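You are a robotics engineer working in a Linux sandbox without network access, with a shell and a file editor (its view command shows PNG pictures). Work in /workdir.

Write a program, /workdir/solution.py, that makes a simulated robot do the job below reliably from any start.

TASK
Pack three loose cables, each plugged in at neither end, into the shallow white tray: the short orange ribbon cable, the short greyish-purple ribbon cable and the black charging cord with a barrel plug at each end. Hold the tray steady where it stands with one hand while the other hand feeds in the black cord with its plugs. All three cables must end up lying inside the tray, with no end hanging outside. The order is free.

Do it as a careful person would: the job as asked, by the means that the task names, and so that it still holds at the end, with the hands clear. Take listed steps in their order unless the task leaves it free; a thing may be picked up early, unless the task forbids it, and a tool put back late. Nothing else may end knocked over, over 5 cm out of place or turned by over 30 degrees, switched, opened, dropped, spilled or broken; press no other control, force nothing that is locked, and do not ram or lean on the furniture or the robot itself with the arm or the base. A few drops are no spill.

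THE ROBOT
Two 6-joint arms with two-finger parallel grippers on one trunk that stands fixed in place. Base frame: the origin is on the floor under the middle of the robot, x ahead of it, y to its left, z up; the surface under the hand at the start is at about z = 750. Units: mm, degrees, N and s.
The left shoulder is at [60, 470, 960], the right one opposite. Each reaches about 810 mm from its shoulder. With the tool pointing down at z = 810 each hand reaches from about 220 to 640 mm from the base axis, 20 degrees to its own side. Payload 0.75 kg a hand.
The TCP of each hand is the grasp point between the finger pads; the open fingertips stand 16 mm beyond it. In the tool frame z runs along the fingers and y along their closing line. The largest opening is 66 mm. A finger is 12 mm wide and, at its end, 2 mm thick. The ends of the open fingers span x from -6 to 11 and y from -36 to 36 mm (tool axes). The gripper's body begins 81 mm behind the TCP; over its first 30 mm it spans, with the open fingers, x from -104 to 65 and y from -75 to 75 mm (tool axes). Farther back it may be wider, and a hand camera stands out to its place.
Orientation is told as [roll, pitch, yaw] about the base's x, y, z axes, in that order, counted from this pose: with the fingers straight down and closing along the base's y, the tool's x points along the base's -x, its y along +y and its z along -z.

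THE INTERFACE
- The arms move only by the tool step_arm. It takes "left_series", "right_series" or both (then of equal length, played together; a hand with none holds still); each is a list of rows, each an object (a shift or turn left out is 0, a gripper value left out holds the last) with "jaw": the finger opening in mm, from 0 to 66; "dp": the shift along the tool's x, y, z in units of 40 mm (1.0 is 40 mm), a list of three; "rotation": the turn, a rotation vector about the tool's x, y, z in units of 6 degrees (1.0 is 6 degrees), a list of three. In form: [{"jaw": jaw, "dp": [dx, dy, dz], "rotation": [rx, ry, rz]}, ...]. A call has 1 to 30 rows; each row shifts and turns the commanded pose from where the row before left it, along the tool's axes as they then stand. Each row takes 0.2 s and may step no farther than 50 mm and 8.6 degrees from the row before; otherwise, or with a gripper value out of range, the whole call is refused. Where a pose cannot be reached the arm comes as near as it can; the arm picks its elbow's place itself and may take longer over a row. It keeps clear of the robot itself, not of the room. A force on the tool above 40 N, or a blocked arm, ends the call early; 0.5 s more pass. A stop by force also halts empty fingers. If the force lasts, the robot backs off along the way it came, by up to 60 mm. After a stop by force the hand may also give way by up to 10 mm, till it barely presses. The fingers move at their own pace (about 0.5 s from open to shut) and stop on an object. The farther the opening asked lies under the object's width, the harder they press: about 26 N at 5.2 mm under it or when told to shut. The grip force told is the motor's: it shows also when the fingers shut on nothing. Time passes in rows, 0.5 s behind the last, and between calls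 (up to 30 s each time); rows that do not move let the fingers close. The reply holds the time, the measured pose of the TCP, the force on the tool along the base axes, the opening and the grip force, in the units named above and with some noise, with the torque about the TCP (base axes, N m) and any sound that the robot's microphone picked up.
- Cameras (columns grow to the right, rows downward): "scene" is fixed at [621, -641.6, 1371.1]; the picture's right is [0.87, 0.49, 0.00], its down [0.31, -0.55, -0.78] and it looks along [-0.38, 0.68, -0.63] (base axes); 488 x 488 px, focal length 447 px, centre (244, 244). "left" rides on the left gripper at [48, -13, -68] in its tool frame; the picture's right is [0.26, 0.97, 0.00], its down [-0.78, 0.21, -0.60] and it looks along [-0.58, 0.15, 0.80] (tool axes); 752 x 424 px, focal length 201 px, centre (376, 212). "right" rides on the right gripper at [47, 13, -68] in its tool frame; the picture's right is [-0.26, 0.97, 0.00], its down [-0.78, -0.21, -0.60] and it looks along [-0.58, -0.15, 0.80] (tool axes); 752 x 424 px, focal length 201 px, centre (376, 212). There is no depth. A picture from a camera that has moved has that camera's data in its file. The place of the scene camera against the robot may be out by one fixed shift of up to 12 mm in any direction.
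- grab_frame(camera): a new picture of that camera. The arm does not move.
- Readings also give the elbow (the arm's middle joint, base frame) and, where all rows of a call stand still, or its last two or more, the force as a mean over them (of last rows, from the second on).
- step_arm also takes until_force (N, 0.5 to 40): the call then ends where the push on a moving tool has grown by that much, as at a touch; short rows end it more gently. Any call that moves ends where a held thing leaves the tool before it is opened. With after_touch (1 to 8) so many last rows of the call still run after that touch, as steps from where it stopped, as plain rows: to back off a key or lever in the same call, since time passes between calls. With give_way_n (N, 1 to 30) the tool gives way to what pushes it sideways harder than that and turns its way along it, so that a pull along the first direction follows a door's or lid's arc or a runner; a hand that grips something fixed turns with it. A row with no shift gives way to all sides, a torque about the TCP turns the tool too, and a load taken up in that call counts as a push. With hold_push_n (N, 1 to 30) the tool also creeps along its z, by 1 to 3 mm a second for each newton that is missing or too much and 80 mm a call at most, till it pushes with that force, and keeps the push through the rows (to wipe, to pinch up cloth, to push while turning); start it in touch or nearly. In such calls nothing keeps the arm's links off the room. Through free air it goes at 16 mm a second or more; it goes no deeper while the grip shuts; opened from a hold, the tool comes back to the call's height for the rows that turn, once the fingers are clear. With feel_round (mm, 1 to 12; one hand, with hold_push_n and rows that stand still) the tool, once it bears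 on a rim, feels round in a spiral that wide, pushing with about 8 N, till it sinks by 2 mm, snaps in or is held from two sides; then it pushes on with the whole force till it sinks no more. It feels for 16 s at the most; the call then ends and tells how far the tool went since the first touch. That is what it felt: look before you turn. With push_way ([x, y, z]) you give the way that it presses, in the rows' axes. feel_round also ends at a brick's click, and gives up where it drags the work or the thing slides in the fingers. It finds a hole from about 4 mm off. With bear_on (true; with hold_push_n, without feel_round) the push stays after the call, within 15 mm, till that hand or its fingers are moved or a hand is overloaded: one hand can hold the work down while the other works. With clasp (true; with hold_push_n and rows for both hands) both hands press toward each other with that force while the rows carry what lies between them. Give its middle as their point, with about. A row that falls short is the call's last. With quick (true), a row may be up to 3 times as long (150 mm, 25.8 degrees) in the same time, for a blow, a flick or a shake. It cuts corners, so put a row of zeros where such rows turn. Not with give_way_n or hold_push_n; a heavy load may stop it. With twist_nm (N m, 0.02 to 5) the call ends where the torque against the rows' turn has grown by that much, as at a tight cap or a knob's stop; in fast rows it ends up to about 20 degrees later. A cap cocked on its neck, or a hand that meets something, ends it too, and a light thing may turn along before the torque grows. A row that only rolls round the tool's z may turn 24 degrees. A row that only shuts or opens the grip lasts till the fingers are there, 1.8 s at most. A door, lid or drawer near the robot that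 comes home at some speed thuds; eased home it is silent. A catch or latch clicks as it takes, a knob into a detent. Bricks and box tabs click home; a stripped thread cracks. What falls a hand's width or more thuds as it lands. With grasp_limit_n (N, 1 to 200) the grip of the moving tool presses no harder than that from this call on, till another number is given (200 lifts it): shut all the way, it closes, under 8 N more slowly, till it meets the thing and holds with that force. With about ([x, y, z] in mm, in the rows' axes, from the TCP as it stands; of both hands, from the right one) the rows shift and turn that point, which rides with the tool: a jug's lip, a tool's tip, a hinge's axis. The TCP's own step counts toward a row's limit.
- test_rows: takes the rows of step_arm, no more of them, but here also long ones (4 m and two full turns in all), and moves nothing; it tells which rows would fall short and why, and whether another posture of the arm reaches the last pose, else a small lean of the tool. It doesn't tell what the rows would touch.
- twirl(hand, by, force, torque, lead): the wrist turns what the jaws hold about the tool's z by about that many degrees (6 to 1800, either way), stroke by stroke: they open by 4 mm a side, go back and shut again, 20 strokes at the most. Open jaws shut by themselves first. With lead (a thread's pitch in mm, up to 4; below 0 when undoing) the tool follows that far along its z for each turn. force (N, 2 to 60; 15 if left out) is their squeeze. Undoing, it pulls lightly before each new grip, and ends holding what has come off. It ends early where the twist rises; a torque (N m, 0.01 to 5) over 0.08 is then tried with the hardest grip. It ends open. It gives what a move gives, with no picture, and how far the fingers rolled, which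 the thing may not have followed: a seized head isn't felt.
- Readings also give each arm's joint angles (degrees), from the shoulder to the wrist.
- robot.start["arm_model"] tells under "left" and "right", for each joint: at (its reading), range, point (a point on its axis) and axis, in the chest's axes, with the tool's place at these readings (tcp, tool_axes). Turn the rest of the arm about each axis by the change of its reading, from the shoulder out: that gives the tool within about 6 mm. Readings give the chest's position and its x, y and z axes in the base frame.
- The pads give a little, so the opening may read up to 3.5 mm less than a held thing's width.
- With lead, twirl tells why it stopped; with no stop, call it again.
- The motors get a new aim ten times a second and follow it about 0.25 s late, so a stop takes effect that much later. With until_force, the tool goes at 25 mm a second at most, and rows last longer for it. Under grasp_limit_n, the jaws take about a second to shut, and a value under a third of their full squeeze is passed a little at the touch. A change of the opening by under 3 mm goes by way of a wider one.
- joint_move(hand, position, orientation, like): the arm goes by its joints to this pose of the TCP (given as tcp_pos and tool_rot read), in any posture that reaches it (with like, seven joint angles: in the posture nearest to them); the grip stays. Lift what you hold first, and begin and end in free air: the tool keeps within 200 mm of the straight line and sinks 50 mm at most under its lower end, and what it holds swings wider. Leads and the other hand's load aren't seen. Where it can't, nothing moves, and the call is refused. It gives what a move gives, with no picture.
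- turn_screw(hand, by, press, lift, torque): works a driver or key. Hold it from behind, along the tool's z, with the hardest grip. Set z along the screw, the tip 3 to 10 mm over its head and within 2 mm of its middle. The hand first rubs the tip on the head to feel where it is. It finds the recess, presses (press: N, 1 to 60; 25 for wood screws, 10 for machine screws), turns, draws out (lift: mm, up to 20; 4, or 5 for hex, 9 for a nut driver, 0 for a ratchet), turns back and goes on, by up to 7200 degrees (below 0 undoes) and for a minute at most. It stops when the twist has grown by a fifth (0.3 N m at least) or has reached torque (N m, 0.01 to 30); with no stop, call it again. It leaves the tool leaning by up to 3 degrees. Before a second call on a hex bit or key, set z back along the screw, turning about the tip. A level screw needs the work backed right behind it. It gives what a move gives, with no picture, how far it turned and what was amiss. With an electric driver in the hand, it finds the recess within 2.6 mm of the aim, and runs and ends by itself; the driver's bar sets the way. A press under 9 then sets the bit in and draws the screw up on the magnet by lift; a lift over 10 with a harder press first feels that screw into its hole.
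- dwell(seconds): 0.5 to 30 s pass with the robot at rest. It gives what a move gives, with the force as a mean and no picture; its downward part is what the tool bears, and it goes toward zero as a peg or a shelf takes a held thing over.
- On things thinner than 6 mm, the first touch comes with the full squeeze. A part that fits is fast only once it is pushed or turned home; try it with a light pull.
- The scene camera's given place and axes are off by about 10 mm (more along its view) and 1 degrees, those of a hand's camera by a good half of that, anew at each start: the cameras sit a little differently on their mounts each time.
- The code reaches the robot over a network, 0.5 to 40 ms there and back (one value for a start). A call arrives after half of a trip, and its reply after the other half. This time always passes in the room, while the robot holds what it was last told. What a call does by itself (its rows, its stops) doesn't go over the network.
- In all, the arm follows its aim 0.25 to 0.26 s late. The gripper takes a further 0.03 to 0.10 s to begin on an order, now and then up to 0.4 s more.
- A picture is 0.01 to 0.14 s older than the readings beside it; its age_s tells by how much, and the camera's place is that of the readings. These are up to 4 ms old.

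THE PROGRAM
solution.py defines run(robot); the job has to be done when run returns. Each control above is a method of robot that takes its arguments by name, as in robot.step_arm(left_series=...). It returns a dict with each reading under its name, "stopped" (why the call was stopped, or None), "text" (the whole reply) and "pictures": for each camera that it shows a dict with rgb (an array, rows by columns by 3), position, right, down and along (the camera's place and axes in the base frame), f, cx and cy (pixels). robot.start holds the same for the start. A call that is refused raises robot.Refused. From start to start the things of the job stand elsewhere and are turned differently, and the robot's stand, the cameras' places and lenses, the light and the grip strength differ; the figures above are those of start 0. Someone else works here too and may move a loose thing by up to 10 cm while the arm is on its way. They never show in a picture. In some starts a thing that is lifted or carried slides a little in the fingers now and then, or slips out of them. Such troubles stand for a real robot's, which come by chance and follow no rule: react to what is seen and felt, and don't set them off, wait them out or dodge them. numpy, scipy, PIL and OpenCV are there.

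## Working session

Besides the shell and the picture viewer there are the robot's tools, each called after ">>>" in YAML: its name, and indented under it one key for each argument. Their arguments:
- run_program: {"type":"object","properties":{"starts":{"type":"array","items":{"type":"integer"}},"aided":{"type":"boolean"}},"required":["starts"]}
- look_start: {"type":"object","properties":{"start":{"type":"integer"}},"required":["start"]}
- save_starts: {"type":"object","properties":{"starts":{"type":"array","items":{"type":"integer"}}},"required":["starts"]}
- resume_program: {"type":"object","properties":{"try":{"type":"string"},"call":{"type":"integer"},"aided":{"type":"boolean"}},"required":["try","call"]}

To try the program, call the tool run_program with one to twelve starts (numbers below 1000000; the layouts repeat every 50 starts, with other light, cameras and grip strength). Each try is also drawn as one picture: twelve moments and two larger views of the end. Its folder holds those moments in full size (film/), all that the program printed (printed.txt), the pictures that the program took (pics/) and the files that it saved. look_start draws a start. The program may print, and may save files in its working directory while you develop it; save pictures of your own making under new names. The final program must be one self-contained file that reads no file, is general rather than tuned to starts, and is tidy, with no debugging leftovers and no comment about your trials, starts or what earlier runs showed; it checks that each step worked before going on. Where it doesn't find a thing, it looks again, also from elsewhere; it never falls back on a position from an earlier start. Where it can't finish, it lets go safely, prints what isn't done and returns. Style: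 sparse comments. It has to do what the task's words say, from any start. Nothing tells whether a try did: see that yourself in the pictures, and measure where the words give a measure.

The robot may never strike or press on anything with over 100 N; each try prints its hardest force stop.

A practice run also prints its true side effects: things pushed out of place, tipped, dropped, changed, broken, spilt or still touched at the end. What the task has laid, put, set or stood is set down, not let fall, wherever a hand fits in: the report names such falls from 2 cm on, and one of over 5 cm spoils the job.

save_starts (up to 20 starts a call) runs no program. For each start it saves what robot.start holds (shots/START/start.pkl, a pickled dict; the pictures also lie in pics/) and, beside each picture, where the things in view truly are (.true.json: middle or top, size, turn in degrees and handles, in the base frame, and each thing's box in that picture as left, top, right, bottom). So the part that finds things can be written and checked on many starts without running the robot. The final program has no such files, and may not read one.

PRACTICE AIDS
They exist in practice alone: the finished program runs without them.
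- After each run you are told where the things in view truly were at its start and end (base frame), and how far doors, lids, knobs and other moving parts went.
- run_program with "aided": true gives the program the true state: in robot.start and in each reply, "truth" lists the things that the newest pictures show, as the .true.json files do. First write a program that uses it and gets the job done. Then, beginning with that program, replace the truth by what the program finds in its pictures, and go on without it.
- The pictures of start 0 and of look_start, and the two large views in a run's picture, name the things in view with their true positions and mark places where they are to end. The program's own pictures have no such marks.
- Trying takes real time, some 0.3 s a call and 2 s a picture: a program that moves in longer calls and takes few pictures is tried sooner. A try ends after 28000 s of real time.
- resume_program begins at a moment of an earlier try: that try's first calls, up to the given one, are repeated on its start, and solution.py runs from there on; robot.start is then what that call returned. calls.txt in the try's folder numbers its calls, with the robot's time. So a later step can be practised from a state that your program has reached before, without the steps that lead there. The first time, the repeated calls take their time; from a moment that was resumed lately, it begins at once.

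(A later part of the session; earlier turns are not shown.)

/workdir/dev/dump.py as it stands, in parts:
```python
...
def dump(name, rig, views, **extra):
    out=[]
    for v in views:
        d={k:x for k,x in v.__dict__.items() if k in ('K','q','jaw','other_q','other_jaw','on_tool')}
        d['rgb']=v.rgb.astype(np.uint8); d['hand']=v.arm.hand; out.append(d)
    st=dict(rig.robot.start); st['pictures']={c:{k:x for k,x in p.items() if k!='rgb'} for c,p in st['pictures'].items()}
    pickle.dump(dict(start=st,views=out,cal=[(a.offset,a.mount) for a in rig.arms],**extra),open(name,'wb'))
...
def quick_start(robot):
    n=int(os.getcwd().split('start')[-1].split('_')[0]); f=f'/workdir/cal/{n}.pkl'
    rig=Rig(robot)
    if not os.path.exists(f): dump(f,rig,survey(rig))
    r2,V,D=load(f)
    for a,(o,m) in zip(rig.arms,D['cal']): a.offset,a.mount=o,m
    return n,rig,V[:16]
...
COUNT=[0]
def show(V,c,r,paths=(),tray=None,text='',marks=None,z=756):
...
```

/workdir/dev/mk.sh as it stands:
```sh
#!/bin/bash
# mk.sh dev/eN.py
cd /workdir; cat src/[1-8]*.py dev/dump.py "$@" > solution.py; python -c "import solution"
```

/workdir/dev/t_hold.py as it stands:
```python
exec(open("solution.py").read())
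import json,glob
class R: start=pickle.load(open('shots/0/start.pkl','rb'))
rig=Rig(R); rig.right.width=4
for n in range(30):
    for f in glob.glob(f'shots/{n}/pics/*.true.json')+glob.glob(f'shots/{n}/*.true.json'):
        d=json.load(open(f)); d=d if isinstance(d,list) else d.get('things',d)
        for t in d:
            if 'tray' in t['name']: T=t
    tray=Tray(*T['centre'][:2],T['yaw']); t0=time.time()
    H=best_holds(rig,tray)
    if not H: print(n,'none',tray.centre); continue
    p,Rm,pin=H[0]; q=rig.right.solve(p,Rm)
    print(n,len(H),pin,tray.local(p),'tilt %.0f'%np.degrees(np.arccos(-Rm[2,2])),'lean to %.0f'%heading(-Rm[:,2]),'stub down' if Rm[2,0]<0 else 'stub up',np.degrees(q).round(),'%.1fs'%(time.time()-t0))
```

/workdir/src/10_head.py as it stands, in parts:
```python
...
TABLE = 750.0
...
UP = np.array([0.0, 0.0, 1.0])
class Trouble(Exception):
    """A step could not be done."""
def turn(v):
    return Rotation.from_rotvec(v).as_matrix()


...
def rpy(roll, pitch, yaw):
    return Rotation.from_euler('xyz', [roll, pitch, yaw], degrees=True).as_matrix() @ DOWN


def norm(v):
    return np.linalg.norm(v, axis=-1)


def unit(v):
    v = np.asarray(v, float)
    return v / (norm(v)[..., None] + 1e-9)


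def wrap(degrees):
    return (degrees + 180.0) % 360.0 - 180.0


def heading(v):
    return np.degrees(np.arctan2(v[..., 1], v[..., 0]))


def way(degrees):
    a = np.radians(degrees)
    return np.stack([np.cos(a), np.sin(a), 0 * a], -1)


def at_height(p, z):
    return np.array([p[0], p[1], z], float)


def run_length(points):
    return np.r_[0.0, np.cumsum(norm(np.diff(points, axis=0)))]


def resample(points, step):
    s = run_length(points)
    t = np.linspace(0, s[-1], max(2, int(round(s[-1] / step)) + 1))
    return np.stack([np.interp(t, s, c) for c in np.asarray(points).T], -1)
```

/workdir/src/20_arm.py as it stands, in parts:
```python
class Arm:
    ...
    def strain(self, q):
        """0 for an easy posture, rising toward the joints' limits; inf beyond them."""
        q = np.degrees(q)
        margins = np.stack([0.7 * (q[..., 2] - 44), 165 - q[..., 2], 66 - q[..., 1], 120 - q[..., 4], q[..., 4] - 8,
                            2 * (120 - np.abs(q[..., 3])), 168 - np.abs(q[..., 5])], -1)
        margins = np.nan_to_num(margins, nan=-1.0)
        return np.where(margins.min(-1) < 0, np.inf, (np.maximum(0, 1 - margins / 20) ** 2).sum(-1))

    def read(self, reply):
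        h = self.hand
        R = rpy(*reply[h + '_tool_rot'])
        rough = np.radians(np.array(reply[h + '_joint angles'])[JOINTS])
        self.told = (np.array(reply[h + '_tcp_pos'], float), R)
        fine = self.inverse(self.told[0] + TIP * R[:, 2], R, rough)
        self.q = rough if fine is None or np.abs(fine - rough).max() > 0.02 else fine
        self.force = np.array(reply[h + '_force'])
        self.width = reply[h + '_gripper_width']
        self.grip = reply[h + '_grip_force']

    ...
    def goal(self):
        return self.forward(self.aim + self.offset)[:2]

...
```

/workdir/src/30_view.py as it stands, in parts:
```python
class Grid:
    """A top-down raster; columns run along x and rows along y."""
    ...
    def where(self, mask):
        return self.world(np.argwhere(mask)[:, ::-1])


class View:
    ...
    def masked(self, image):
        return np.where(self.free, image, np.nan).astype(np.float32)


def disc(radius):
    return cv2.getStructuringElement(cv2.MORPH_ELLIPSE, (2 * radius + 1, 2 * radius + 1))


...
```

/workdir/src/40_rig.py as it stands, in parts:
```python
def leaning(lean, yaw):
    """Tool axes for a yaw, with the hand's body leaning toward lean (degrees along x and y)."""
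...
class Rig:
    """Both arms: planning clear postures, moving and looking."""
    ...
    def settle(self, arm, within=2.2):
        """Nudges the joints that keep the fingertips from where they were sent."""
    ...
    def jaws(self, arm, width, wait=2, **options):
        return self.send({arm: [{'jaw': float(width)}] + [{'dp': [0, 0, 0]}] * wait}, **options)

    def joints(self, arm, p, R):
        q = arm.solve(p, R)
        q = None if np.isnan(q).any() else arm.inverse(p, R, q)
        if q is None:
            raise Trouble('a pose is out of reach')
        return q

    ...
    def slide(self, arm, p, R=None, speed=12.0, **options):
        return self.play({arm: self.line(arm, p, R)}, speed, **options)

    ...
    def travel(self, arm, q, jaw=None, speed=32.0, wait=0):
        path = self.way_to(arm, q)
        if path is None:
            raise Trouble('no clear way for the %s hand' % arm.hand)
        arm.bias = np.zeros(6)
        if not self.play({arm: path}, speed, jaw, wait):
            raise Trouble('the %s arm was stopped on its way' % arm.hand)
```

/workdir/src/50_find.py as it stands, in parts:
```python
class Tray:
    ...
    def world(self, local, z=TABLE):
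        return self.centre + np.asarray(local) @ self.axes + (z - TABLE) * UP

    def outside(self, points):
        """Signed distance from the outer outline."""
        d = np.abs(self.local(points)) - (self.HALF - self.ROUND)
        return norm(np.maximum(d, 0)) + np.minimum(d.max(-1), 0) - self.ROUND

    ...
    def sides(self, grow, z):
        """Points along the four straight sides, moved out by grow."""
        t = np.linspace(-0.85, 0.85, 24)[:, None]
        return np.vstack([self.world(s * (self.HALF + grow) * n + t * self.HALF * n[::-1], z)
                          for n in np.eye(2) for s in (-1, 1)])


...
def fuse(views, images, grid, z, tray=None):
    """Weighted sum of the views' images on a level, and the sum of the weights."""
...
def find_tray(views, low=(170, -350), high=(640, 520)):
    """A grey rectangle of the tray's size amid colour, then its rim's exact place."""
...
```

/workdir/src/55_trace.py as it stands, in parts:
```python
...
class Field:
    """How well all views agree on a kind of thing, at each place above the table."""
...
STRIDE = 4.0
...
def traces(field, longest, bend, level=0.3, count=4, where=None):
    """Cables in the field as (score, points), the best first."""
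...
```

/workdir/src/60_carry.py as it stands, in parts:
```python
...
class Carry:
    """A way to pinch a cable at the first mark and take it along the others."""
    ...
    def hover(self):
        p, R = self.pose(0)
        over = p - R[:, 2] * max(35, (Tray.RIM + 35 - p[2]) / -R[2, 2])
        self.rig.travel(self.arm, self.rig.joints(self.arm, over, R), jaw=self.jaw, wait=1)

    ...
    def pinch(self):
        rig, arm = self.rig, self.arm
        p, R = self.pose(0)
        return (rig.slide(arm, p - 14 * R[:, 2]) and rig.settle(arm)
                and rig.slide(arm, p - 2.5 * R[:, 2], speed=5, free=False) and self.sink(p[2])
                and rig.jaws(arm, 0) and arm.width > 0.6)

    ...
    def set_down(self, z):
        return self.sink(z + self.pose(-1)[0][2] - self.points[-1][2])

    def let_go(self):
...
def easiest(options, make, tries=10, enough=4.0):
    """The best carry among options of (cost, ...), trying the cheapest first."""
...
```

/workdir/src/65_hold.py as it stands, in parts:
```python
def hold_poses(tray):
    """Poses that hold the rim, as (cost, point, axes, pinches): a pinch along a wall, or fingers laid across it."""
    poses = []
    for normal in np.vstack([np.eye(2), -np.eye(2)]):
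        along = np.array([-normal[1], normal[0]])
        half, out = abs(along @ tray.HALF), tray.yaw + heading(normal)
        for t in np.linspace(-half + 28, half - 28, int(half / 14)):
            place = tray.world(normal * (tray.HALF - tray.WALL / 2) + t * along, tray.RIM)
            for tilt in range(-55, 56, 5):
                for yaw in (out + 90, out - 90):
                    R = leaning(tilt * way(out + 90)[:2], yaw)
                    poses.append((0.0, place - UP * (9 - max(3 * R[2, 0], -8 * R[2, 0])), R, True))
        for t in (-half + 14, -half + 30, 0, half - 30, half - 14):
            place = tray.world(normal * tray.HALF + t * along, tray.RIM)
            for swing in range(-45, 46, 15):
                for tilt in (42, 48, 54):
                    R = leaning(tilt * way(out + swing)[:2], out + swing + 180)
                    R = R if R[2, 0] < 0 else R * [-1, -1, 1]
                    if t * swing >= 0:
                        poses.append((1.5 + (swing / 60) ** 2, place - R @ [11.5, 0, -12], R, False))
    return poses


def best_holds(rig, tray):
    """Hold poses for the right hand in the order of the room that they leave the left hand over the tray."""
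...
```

```bash
cd /workdir; python - <<'E'
s=open('src/20_arm.py').read()
a=s.index('        margins = np.stack'); b=s.index('    def read')
s=s[:a]+'''        margins = np.stack([0.65 * (q[..., 2] - 36), 165 - q[..., 2], 1.3 * (69 - q[..., 1]), 122 - q[..., 4],
                            q[..., 4] - 8, 2 * (130 - np.abs(q[..., 3])), 2 * (171 - np.abs(q[..., 5]))], -1)
        margins = np.nan_to_num(margins, nan=-1.0)
        cost = np.maximum(0, 1 - margins / 22) ** 2 + 3 * np.maximum(0, 1 - margins / 9) ** 2
        return np.where(margins.min(-1) < 0, np.inf, cost.sum(-1))

'''+s[b:]
open('src/20_arm.py','w').write(s)
s=open('src/65_hold.py').read()
s=s.replace('''    return poses


def best''','''        corner = tray.world((normal + along) * (tray.HALF - 0.3 * tray.ROUND), tray.RIM)
        for swing in range(-15, 106, 15):
            for tilt in (48, 54, 58):
                R = leaning(tilt * way(out + swing)[:2], out + swing + 180)
                R = R if R[2, 0] < 0 else R * [-1, -1, 1]
                poses.append((2.5 + ((swing - 45) / 60) ** 2, corner - R @ [10, 0, -7], R, False))
    return poses


def best''')
s=s.replace("(1.5 + (swing","(2.0 + (swing")
open('src/65_hold.py','w').write(s)
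E
cat > src/70_job.py <<'E'


FLOOR = TABLE + 2
CARRY = TABLE + 44


class Cable:
    def __init__(self, name, kind, length, bend):
        self.name, self.kind, self.length, self.bend = name, kind, length, bend
        self.points = None


def woodiness(view):
    r, g, b = np.moveaxis(view.rgb, -1, 0)
    return ((r > g) & (r > 1.12 * b) & (r > 40)).astype(np.float32)


def with_ends(points, reach):
    """The points, carried on straight and level beyond both ends."""
    t = np.arange(STRIDE, reach + 1, STRIDE)[:, None]
    k = min(3, len(points) - 1)
    first, last = (p[0] + t * way(heading(p[0] - p[k])) for p in (points, points[::-1]))
    return np.vstack([first[::-1], points, last])


def pinch_spots(points, others, jaw=17.0):
    """Each point's heading and the cost of other strands that fingers would meet there."""
    n = np.arange(len(points))
    headings = heading(points[np.minimum(n + 2, n[-1])] - points[np.maximum(n - 2, 0)])
    costs = np.zeros(len(points))
    for strands, price in ((points, 0.5), (others, 2.0)):
        d = strands - points[:, None]
        along, across = (np.abs((d * way(headings + a)[:, None]).sum(-1)) for a in (0, 90))
        met = np.clip((13 - along) / 4, 0, 1) * np.clip((jaw / 2 + 9 - across) / 4, 0, 1) * (d[..., 2] > -9)
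        if strands is points:
            met = met * (np.abs(n[:, None] - n) > 4)
        costs += price * met.max(1, initial=0)
    return headings, costs


def plug_of(points):
    """Where to pinch the plug at the first point, and its heading."""
    return (points[2] + points[3]) / 2, heading(points[0] - points[5])


class Job:
    def __init__(self, robot):
        self.rig = Rig(robot)
        self.left, self.right = self.rig.arms
        self.cord = Cable('the black cord', darkness, 428, 32)
        self.orange = Cable('the orange ribbon', orangeness, 140, 40)
        self.purple = Cable('the purple ribbon', purpleness, 140, 40)
        self.cables = [self.cord, self.orange, self.purple]
        self.tray = None
        self.holding = False

    def take_stock(self, views):
        self.ground = Grid((120, -600), (680, 880), 4.0)
        total, weight = fuse(views, [v.masked(woodiness(v)) for v in views], self.ground, TABLE)
        self.wood = total / (weight + 1e-5)
        self.tray = find_tray(views)
        for cable in self.cables:
            self.trace(cable, views, (180, -540), (660, 580), 2.0)

    def wood_at(self, points, wood=None):
        cells = self.ground.cells(points)
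        return ndimage.map_coordinates(self.wood if wood is None else wood, [cells[..., 1], cells[..., 0]], order=1)

    def trace(self, cable, views, low, high, step=1.5):
        """Finds a cable within a box; False if too little of it shows."""
        field = Field(views, cable.kind, low, high, step, 36 if step > 1.5 else 54, self.tray)
        near_wood = cv2.dilate(self.wood, disc(12))
        found = traces(field, 1.12 * cable.length, cable.bend, 0.24, where=lambda p: self.wood_at(p, near_wood) > 0.8)
        if not found or len(found[0][1]) * STRIDE < 0.5 * cable.length:
            return False
        cable.points = found[0][1]
        return True

    def look(self, arm, centre, radius, cables):
        far = radius > 125
        views = watch(self.rig, arm, centre, radius, 3 + far, (280, 340) if far else (210, 270))
        return [self.trace(c, views, centre[:2] - radius - 70, centre[:2] + radius + 70) for c in cables]

    def others(self, cable):
        return np.vstack([with_ends(c.points, 20 if c is not self.cord else 8) for c in self.cables if c is not cable])

    def park(self, arm):
        side = arm.side
        self.rig.travel(arm, self.rig.joints(arm, np.array([340, side * 330 + 50, 930.0]), rpy(0, 0, -side * 20)))

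    def level_under(self, point):
        """How deep the fingertips go to pinch a cable at this point."""
        ground = FLOOR if self.tray.outside(point) < 0 else TABLE
        return at_height(point, ground if point[2] < ground + 9 else point[2] - 7)

    def move(self, carry, down_to):
        if carry is None:
            raise Trouble('no way to carry')
        carry.hover()
        done = carry.pinch() and carry.take() and carry.arm.width > 0.6 and carry.set_down(down_to)
        carry.let_go()
        return done

    def stow(self, ribbon):
        """Lays a ribbon in the tray in the shape that it has."""
        tray, points = self.tray, ribbon.points
        shape, others = with_ends(points, 22), self.others(ribbon)
        headings, costs = pinch_spots(points, others)
        places = tray.world([(x, y) for x in range(-48, 49, 8) for y in range(-24, 25, 8)])
        taken = cKDTree(others[:, :2])
        options = []
        for i in range(2, len(points) - 2, 2):
            hang = (norm(shape - points[i]).max() / 60) ** 2 + ((i - len(points) / 2) * STRIDE / 50) ** 2
            for spin in range(-150, 181, 30):
                laid = (shape - points[i]) @ turn(np.radians(spin) * UP).T + places[:, None]
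                margin = -tray.outside(laid).max(1)
                crowd = np.maximum(0, 1 - taken.query(laid[..., :2])[0] / 20).mean(1)
                fit = np.maximum(0, (22 - margin) / 9) ** 2 + 3 * crowd
                options.append((costs[i] + hang + fit.min() + abs(spin) / 300, i, spin, places[fit.argmin()]))

        def make(i, spin, place):
            p, h = self.level_under(points[i]), headings[i]
            return Carry(self.rig, self.left, tray, [(p, h), (at_height(p, CARRY), h), (at_height(place, CARRY), h + spin),
                                                     (at_height(place, FLOOR + 8), h + spin)])
        return self.move(easiest(options, make), FLOOR + 1.5)

    def is_in(self, points):
        return self.tray.outside(points).max() < -2

    def pack_ribbon(self, ribbon):
        for _ in range(4):
            self.stow(ribbon)
            if self.look(self.left, self.tray.centre, 95, [ribbon])[0] and self.is_in(ribbon.points):
                return

    def lanes(self):
        """Ways on bare table past the tray to its left, as (cost, corners)."""
        tray = self.tray
        outline = tray.sides(2, TABLE)
        (near, right, _), (far, left, _) = outline.min(0), outline.max(0)
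        bare = cv2.erode(self.wood, disc(3))
        lanes = []
        for gap in (20, 28, 36, 46):
            for x in (near - gap, far + gap):
                for end in (230, 260, 290, 320, 350):
                    corners = np.array([(x, right - 30, 0), (x, left + 20, 0), (end, left + 170, 0),
                                        (end, tray.centre[1] + 440, 0)]) + (TABLE + 12) * UP
                    line = resample(corners, 10)
                    cost = (20 * (1 - self.wood_at(line, bare)).mean() + (46 - gap) / 15 + abs(end - x) / 100
                            + max(0, 215 - x) / 10)
                    lanes.append((cost, corners))
        return sorted(lanes, key=lambda lane: lane[0])

    def along(self, points, corners):
        """Marks that lead the plug at the first point through corners."""
        p, h = plug_of(points)
        p = self.level_under(p)
        marks = [(p, h), (at_height(p, max(p[2], corners[0][2])), h)]
        for a, b in zip([marks[-1][0]] + list(corners[:-1]), corners):
            h += wrap(heading(b - a) - h)
            marks += [(a + (b - a) * min(0.9, 45 / norm(b - a)), h), (b, h)]
        return marks

    def bring_round(self):
        """Drags the cord round the tray to the left hand's side."""
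        options = []
        for points in (self.cord.points, self.cord.points[::-1]):
            for cost, corners in self.lanes()[:4]:
                marks = self.along(points, corners)
                turning = np.ptp([h for _, h in marks])
                options.append((cost + norm(points[0] - corners[0]) / 150 + turning / 200, marks))
        carry = easiest(options, lambda marks: Carry(self.rig, self.left, self.tray, marks), enough=8)
        if carry is None:
            return False
        self.park(self.right)
        self.move(carry, TABLE + 1.5)
        return True

    def hand_over(self):
        """The right hand drags a plug to where the left hand reaches it."""
        entry = self.lanes()[0][1][0]
        options = []
        for points in (self.cord.points, self.cord.points[::-1]):
            for x in (300, 350, 400):
                spot = np.array([x, min(entry[1] - 20, 0), TABLE + 10])
                options.append((norm(points[0] - spot) / 150 + abs(x - entry[0]) / 200, self.along(points, [spot])))
        self.park(self.left)
        self.move(easiest(options, lambda marks: Carry(self.rig, self.right, self.tray, marks)), TABLE + 1.5)

    def hold(self):
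        rig, arm = self.rig, self.right
        self.park(self.left)
        p, R, pinches = best_holds(rig, self.tray)[0]
        back = unit(UP - R[:, 2])
        rig.travel(arm, rig.joints(arm, p + 50 * back, R), jaw=22 if pinches else 0)
        rig.slide(arm, p + 16 * UP) and rig.settle(arm) and rig.slide(arm, p, speed=5, free=False)
        if pinches:
            rig.jaws(arm, 0)
        rig.slide(arm, arm.goal()[0] - (1.5 if pinches else 4) * UP, speed=4, free=False)
        self.holding = True

    def unhold(self):
        rig, arm = self.rig, self.right
        rig.jaws(arm, 18)
        p, R = arm.goal()
        rig.slide(arm, p + 20 * UP, speed=7)
        rig.slide(arm, p + 70 * unit(UP - R[:, 2]), speed=16)
        self.holding = False

    def wind_in(self, tail, loose):
        """Rolls the tail, which begins with a plug, into a loop in the tray."""
        tray = self.tray
        p, h = plug_of(tail)
        p = self.level_under(p)
        line = heading(tray.centre - tail[-1])
        headings = np.unwrap(heading(tail[:-3] - tail[3:])[::-1], period=360)
        curl = wrap(headings[0] - line) + headings[-1] - headings[0]
        slack = run_length(tail)[-1] - norm(tail[-1] - tray.centre) + 30
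        slack = 170 if loose else slack
        wanted, radius = np.clip(np.degrees(slack / 28), 60, 400), np.clip(slack / 8, 12, 26)
        options = []
        for sense in (1, -1):
            for total in np.clip(wanted - sense * curl, 0, 325) * np.array([1, 0.88, 0.75, 0.6, 0.4]):
                for beyond in (70, 35, 0) if loose else (0,):
                    cost = abs(wanted - sense * curl - total) / 40 + loose * (70 - beyond) / 50
                    options.append((cost, sense, total, beyond))

        def make(sense, total, beyond):
            start = p + radius * way(h + sense * 90)
            marks = [(p, h), (at_height(p, CARRY), h)]
            if loose:
                start = tray.centre + beyond * way(line)
            for t in np.linspace(0, 1, 13):
                a = h + sense * total * t
                hub = start + (tray.centre - start) * min(1, t / 0.85)
                marks.append((at_height(hub + radius * way(a - sense * 90), CARRY - 12 * t ** 3), a))
            marks.append((at_height(marks[-1][0], FLOOR + 12), marks[-1][1]))
            return Carry(self.rig, self.left, tray, marks)
        return self.move(easiest(options, make, enough=8), FLOOR + 3)
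E
cat >> dev/dump.py <<'E'
LAST={}
_watch=watch
def watch(rig,arm,target,radius,*a,**k):
    V=_watch(rig,arm,target,radius,*a,**k); LAST['V']=V; LAST['c']=target; LAST['r']=radius
    dump('v%02d.pkl'%COUNT[0],rig,V,c=target,r=radius,tray=None if 'job' not in LAST or LAST['job'].tray is None else (*LAST['job'].tray.centre[:2],LAST['job'].tray.yaw)); return V
def devjob():
    _look=Job.look
    def look(self,arm,centre,radius,cables):
        LAST['job']=self
        r=_look(self,arm,centre,radius,cables)
        show(LAST['V'],centre,radius+30,[c.points if c in cables else None for c in self.cables],self.tray,str(r)+str([len(c.points)*4 for c in cables if c.points is not None])); return r
    Job.look=look
    _move=Job.move
    def move(self,carry,*a,**k):
        if carry is not None: print('carry',carry.arm.hand,'cost %.1f'%carry.cost,carry.points[0],carry.points[-1],'yaw %.0f %.0f'%(carry.yaws[0],carry.yaws[-1]),carry.leans[0],carry.leans[-1],end=' ')
        r=_move(self,carry,*a,**k); print(r,'t=%.0f'%time.process_time()); return r
    Job.move=move
    _take=Carry.take
    def take(self,*a,**k):
        w=self.arm.width; r=_take(self,*a,**k); print('w',w,self.arm.width,end=' '); return r
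    Carry.take=take
E
cat > dev/e10.py <<'E'
def run(robot):
    devjob(); n,rig,V=quick_start(robot); job=Job(robot); job.rig=rig; job.left,job.right=rig.arms
    job.take_stock(V); tray=job.tray
    job.park(job.right)
    job.pack_ribbon(job.purple); job.pack_ribbon(job.orange)
    if not job.bring_round():
        job.hand_over(); job.look(job.right,job.cord.points.mean(0)*.5+np.array([170,-75,375]),190,[job.cord]); job.bring_round()
    job.look(job.left,tray.centre+[-40,220,0],230,[job.cord])
    job.hold()
    P=job.cord.points
    if norm(P[0]-tray.centre)>norm(P[-1]-tray.centre): P=P[::-1]
    job.wind_in(P[:60],True); robot.grab_frame(camera='scene')
    job.look(job.left,tray.centre+[-20,120,0],170,[job.cord])
    P=job.cord.points
    if norm(P[0]-tray.centre)<norm(P[-1]-tray.centre): P=P[::-1]
    job.wind_in(P[:np.argmax(tray.outside(P)<0)+1],False); robot.grab_frame(camera='scene')
    job.look(job.left,tray.centre,100,job.cables)
    job.unhold()
E
dev/mk.sh dev/e10.py; python dev/t_hold.py | awk '{print $1,$3,$4,$5,$6,$7,$8,$9,$10,$11,$12,$13,$14,$15,$16,$17,$18,$19}' | grep -v True
```

```text
1 False [ 58.5 -25. ] tilt 54 lean to -75 stub down [ 61. 56. 71. 78.
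7 False [45. 38.5] tilt 54 lean to -71 stub down [ 59. 50. 84. 84. 38. -117.]
19 False [-72.6 -41.1] tilt 54 lean to -110 stub down [71. 68. 44. -2. 14. 2.] 0.2s
28 [380. 288. 750.]              
```

>>> run_program:
  starts: [0,28]
  aided: true

```text
start 0: the program crashed; ended at 353 s after 154 calls; force stops 1, the hardest at 40 N; side effects: cube tray is still touched; picture: runs/012_start0/film.png
truly, at the start (base frame, mm): rainbow jumper ribbon middle [347.0, -19.0, 753.0]; cube tray middle [331.0, 127.0, 760.0], turned -70.0 degrees; purple jumper ribbon middle [369.0, 387.0, 754.0]; barrel plug middle [439.0, -182.0, 753.0], turned 162.0 degrees; barrel plug middle [397.0, -354.0, 753.0], turned -45.0 degrees; rainbow ribbon connector middle [360.0, -29.0, 753.0], turned -91.0 degrees; white ribbon connector middle [496.0, 233.0, 753.0], turned -85.0 degrees; white jumper ribbon middle [498.0, 308.0, 771.0]; purple ribbon connector middle [353.0, 357.0, 754.0], turned -90.0 degrees; spare power lead middle [437.0, -263.0, 753.0]; rainbow ribbon plug middle [360.0, 23.0, 751.0], turned -129.0 degrees; navy ribbon plug middle [503.0, 361.0, 768.0], turned -89.0 degrees; violet ribbon plug middle [510.0, 356.0, 768.0], turned -89.0 degrees; white ribbon plug middle [521.0, 359.0, 768.0], turned -89.0 degrees; purple ribbon plug middle [353.0, 413.0, 754.0], turned 180.0 degrees; wired breadboard middle [541.0, 338.0, 756.0], turned -89.0 degrees
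truly, at the end (base frame, mm): rainbow jumper ribbon middle [338.0, 116.0, 757.0]; cube tray middle [333.0, 132.0, 760.0], turned -71.0 degrees; purple jumper ribbon middle [369.0, 387.0, 754.0]; barrel plug middle [290.0, 563.0, 753.0], turned 90.0 degrees; barrel plug middle [250.0, 175.0, 753.0], turned -75.0 degrees; rainbow ribbon connector middle [350.0, 103.0, 758.0], turned -96.0 degrees; rainbow ribbon plug middle [351.0, 158.0, 755.0], turned -180.0 degrees; spare power lead middle [269.0, 365.0, 753.0]; mini screwdriver middle [560.0, 31.0, 756.0], turned -106.0 degrees; near silicone mat middle [568.0, 13.0, 752.0], turned -88.0 degrees; purple ribbon connector middle [353.0, 357.0, 754.0], turned -90.0 degrees; small blue cube middle [600.0, 11.0, 772.0], turned -113.0 degrees; purple ribbon plug middle [353.0, 413.0, 754.0], turned 180.0 degrees; white jumper ribbon middle [498.0, 308.0, 771.0]; violet ribbon plug middle [510.0, 356.0, 768.0], turned -89.0 degrees; navy ribbon plug middle [503.0, 361.0, 768.0], turned -89.0 degrees
truly, parts that move: laptop space key slides from 0 (shut) to 1 (open) mm: -0 at the start, -0 to -0 on the way, -0 at the end; laptop enter key slides from 0 (shut) to 1 (open) mm: -0 at the start, -0 to -0 on the way, -0 at the end; laptop shift key slides from 0 (shut) to 1 (open) mm: -0 at the start, -0 to -0 on the way, -0 at the end; laptop backspace key slides from 0 (shut) to 1 (open) mm: -0 at the start, -0 to -0 on the way, -0 at the end; laptop altgr key slides from 0 (shut) to 1 (open) mm: -0 at the start, -0 to -0 on the way, -0 at the end; laptop left key slides from 0 (shut) to 1 (open) mm: -0 at the start, -0 to -0 on the way, -0 at the end; laptop down key slides from 0 (shut) to 1 (open) mm: -0 at the start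, -0 to -0 on the way, -0 at the end; laptop dot key slides from 0 (shut) to 1 (open) mm: -0 at the start, -0 to -0 on the way, -0 at the end
carry left cost 0.0 [388.  387.8 759.1] [361.8 111.9 760. ] yaw -82 -82 [0. 0.] [0. 0.] False t=21
carry left cost 0.0 [388.  387.8 759.1] [361.8 111.9 760. ] yaw -82 -82 [0. 0.] [0. 0.] False t=25
carry left cost 0.0 [388.  387.8 759.1] [361.8 111.9 760. ] yaw -82 -82 [0. 0.] [0. 0.] False t=27
carry left cost 0.0 [388.  387.8 759.1] [361.8 111.9 760. ] yaw -82 -82 [0. 0.] [0. 0.] False t=30
carry left cost 0.3 [330.4 -15.7 750. ] [318.7 113.7 760. ] yaw 57 57 [0. 7.] [0. 7.] w 0.9 0.9 True t=34
carry right cost 0.0 [ 445.6 -186.1  750. ] [300.  -11.6 760. ] yaw 162 130 [0. 0.] [0. 0.] w 4.9 5.2 True t=36
carry left cost 8.3 [301.4 -11.1 750. ] [290.  566.6 762. ] yaw 299 270 [0. 0.] [7. 0.] w 5.1 5.1 True t=45
carry left cost 4.1 [467.3 452.4 756.6] [319. 144. 764.] yaw 291 395 [0. 0.] [0. 7.] stopped: stopped in row 1 (left hand): the force on the tool passed its limit at 40 N (the readings are from after the stop); the commanded pose is now the measured one
False t=57
Traceback (most recent call last):
  File "solution.py", line 1396, in run
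    job.wind_in(P[:np.argmax(tray.outside(P)<0)+1],False); robot.grab_frame(camera='scene')
    ~~~~~~~~~~~^^^^^^^^^^^^^^^^^^^^^^^^^^^^^^^^^^^^^^^^^^
  File "solution.py", line 1272, in wind_in
    p, h = plug_of(tail)
           ~~~~~~~^^^^^^
  File "solution.py", line 1102, in plug_of
    return (points[2] + points[3]) / 2, heading(points[0] - points[5])
            ~~~~~~^^^
IndexError: index 2 is out of bounds for axis 0 with size 1

start 28: the program ran to its end; ended at 350 s after 154 calls; force stops 0; side effects: none; picture: runs/012_start28/film.png
truly, at the start (base frame, mm): rainbow jumper ribbon middle [348.0, 33.0, 755.0]; cube tray middle [380.0, 288.0, 760.0], turned 1.0 degrees; purple jumper ribbon middle [369.0, 437.0, 754.0]; barrel plug middle [425.0, -98.0, 753.0], turned -19.0 degrees; barrel plug middle [303.0, -181.0, 753.0], turned -117.0 degrees; rainbow ribbon connector middle [360.0, 21.0, 751.0], turned -91.0 degrees; spare power lead middle [314.0, -63.0, 753.0]; rainbow ribbon plug middle [360.0, 73.0, 751.0], turned 179.0 degrees; white jumper ribbon middle [498.0, 358.0, 771.0]; purple ribbon connector middle [353.0, 407.0, 754.0], turned -90.0 degrees; white ribbon connector middle [496.0, 283.0, 753.0], turned -85.0 degrees; mini screwdriver middle [560.0, 81.0, 756.0], turned -106.0 degrees; purple ribbon plug middle [353.0, 463.0, 754.0], turned 180.0 degrees; short capacitor middle [542.0, 403.0, 768.0], turned -89.0 degrees; near silicone mat middle [568.0, 63.0, 752.0], turned -88.0 degrees; wired breadboard middle [541.0, 388.0, 756.0], turned -89.0 degrees
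truly, at the end (base frame, mm): rainbow jumper ribbon middle [351.0, 285.0, 759.0]; cube tray middle [373.0, 284.0, 760.0], turned 0.0 degrees; purple jumper ribbon middle [362.0, 426.0, 754.0]; barrel plug middle [292.0, 713.0, 753.0], turned 105.0 degrees; barrel plug middle [273.0, 341.0, 753.0], turned -131.0 degrees; rainbow ribbon connector middle [356.0, 268.0, 755.0], turned -120.0 degrees; rainbow ribbon plug middle [382.0, 315.0, 755.0], turned 150.0 degrees; purple ribbon connector middle [337.0, 410.0, 754.0], turned -107.0 degrees; white ribbon connector middle [494.0, 281.0, 753.0], turned -85.0 degrees; purple ribbon plug middle [333.0, 428.0, 754.0], turned -143.0 degrees; white jumper ribbon middle [496.0, 356.0, 771.0]; wired breadboard middle [540.0, 387.0, 756.0], turned -87.0 degrees; mini screwdriver middle [560.0, 81.0, 756.0], turned -106.0 degrees; short capacitor middle [540.0, 401.0, 768.0], turned -87.0 degrees; medium capacitor middle [550.0, 410.0, 769.0], turned -87.0 degrees; green craft mat middle [572.0, 364.0, 751.0], turned -89.0 degrees
truly, parts that move: laptop shift key slides from 0 (shut) to 1 (open) mm: -0 at the start, -0 to -0 on the way, -0 at the end; laptop space key slides from 0 (shut) to 1 (open) mm: -0 at the start, -0 to -0 on the way, -0 at the end; laptop caps key slides from 0 (shut) to 1 (open) mm: -0 at the start, -0 to -0 on the way, -0 at the end; laptop tab key slides from 0 (shut) to 1 (open) mm: -0 at the start, -0 to -0 on the way, -0 at the end; laptop enter key slides from 0 (shut) to 1 (open) mm: -0 at the start, -0 to -0 on the way, -0 at the end; laptop altgr key slides from 0 (shut) to 1 (open) mm: -0 at the start, -0 to -0 on the way, -0 at the end; laptop left key slides from 0 (shut) to 1 (open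) mm: -0 at the start, -0 to -0 on the way, -0 at the end; laptop down key slides from 0 (shut) to 1 (open) mm: -0 at the start, -0 to -0 on the way, -0 at the end
carry left cost 0.0 [391.7 428.9 750. ] [397.4 259.7 760. ] yaw 83 23 [0. 0.] [0. 0.] False t=22
carry left cost 0.0 [368.6 440.1 750. ] [348.9 291.  760. ] yaw 17 17 [0. 0.] [0. 0.] False t=24
carry left cost 0.0 [529.5 421.4 785.4] [341.3 266.9 760. ] yaw 12 12 [0. 0.] [0. 0.] False t=27
carry left cost 0.0 [533.9 429.4 782.4] [389.  283.6 760. ] yaw 11 11 [0. 0.] [0. 0.] False t=31
carry left cost 0.0 [331.4  35.7 750. ] [348.8 299.  760. ] yaw -133 -163 [0. 0.] [0. 0.] w 1.0 1.0 True t=35
carry left cost 8.7 [ 416.1 -101.3  750. ] [290.  723.5 762. ] yaw 160 270 [-21.  21.] [0. 0.] w 5.1 5.0 True t=44
carry left cost 2.5 [501.2 450.2 787.7] [371.7 302.6 764. ] yaw 23 26 [0. 0.] [7. 7.] False t=50
carry left cost 1.8 [466.  221.2 750. ] [380.3 271.5 764. ] yaw -89 -4 [  0. -21.] [7. 0.] False t=54
```

```bash
cd /workdir; ls; ls src dev runs; wc -l src/*.py
```

```text
cal
dev
pics
runs
shots
solution.py
src
start0
v
dev:
a2.py
a3.py
a4.py
a5.py
base.py
draw.py
dump.py
e1.py
e10.py
e2.py
e3.py
e4.py
e5.py
e6.py
e7.py
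e8.py
e9.py
kin.py
mk.sh
sheet.py
t_cal.py
t_ev.py
t_hold.py
t_look.py
t_mos.py
t_survey.py
t_tr.py
t_tray.py

runs:
003_start0
004_start0
004_start2
004_start9
005_start0
006_start0
006_start10
006_start11
006_start12
006_start8
006_start9
007_start0
007_start15
008_start0
008_start26
009_start0
009_start1
009_start15
009_start16
009_start19
009_start28
009_start5
009_start7
010_start0
010_start2
011_start0
012_start0
012_start28

src:
10_head.py
20_arm.py
25_shape.py
30_view.py
40_rig.py
45_look.py
50_find.py
55_trace.py
60_carry.py
65_hold.py
70_job.py
   70 src/10_head.py
  132 src/20_arm.py
   56 src/25_shape.py
  174 src/30_view.py
  211 src/40_rig.py
   84 src/45_look.py
  107 src/50_find.py
   97 src/55_trace.py
   79 src/60_carry.py
   49 src/65_hold.py
  239 src/70_job.py
 1298 total
```

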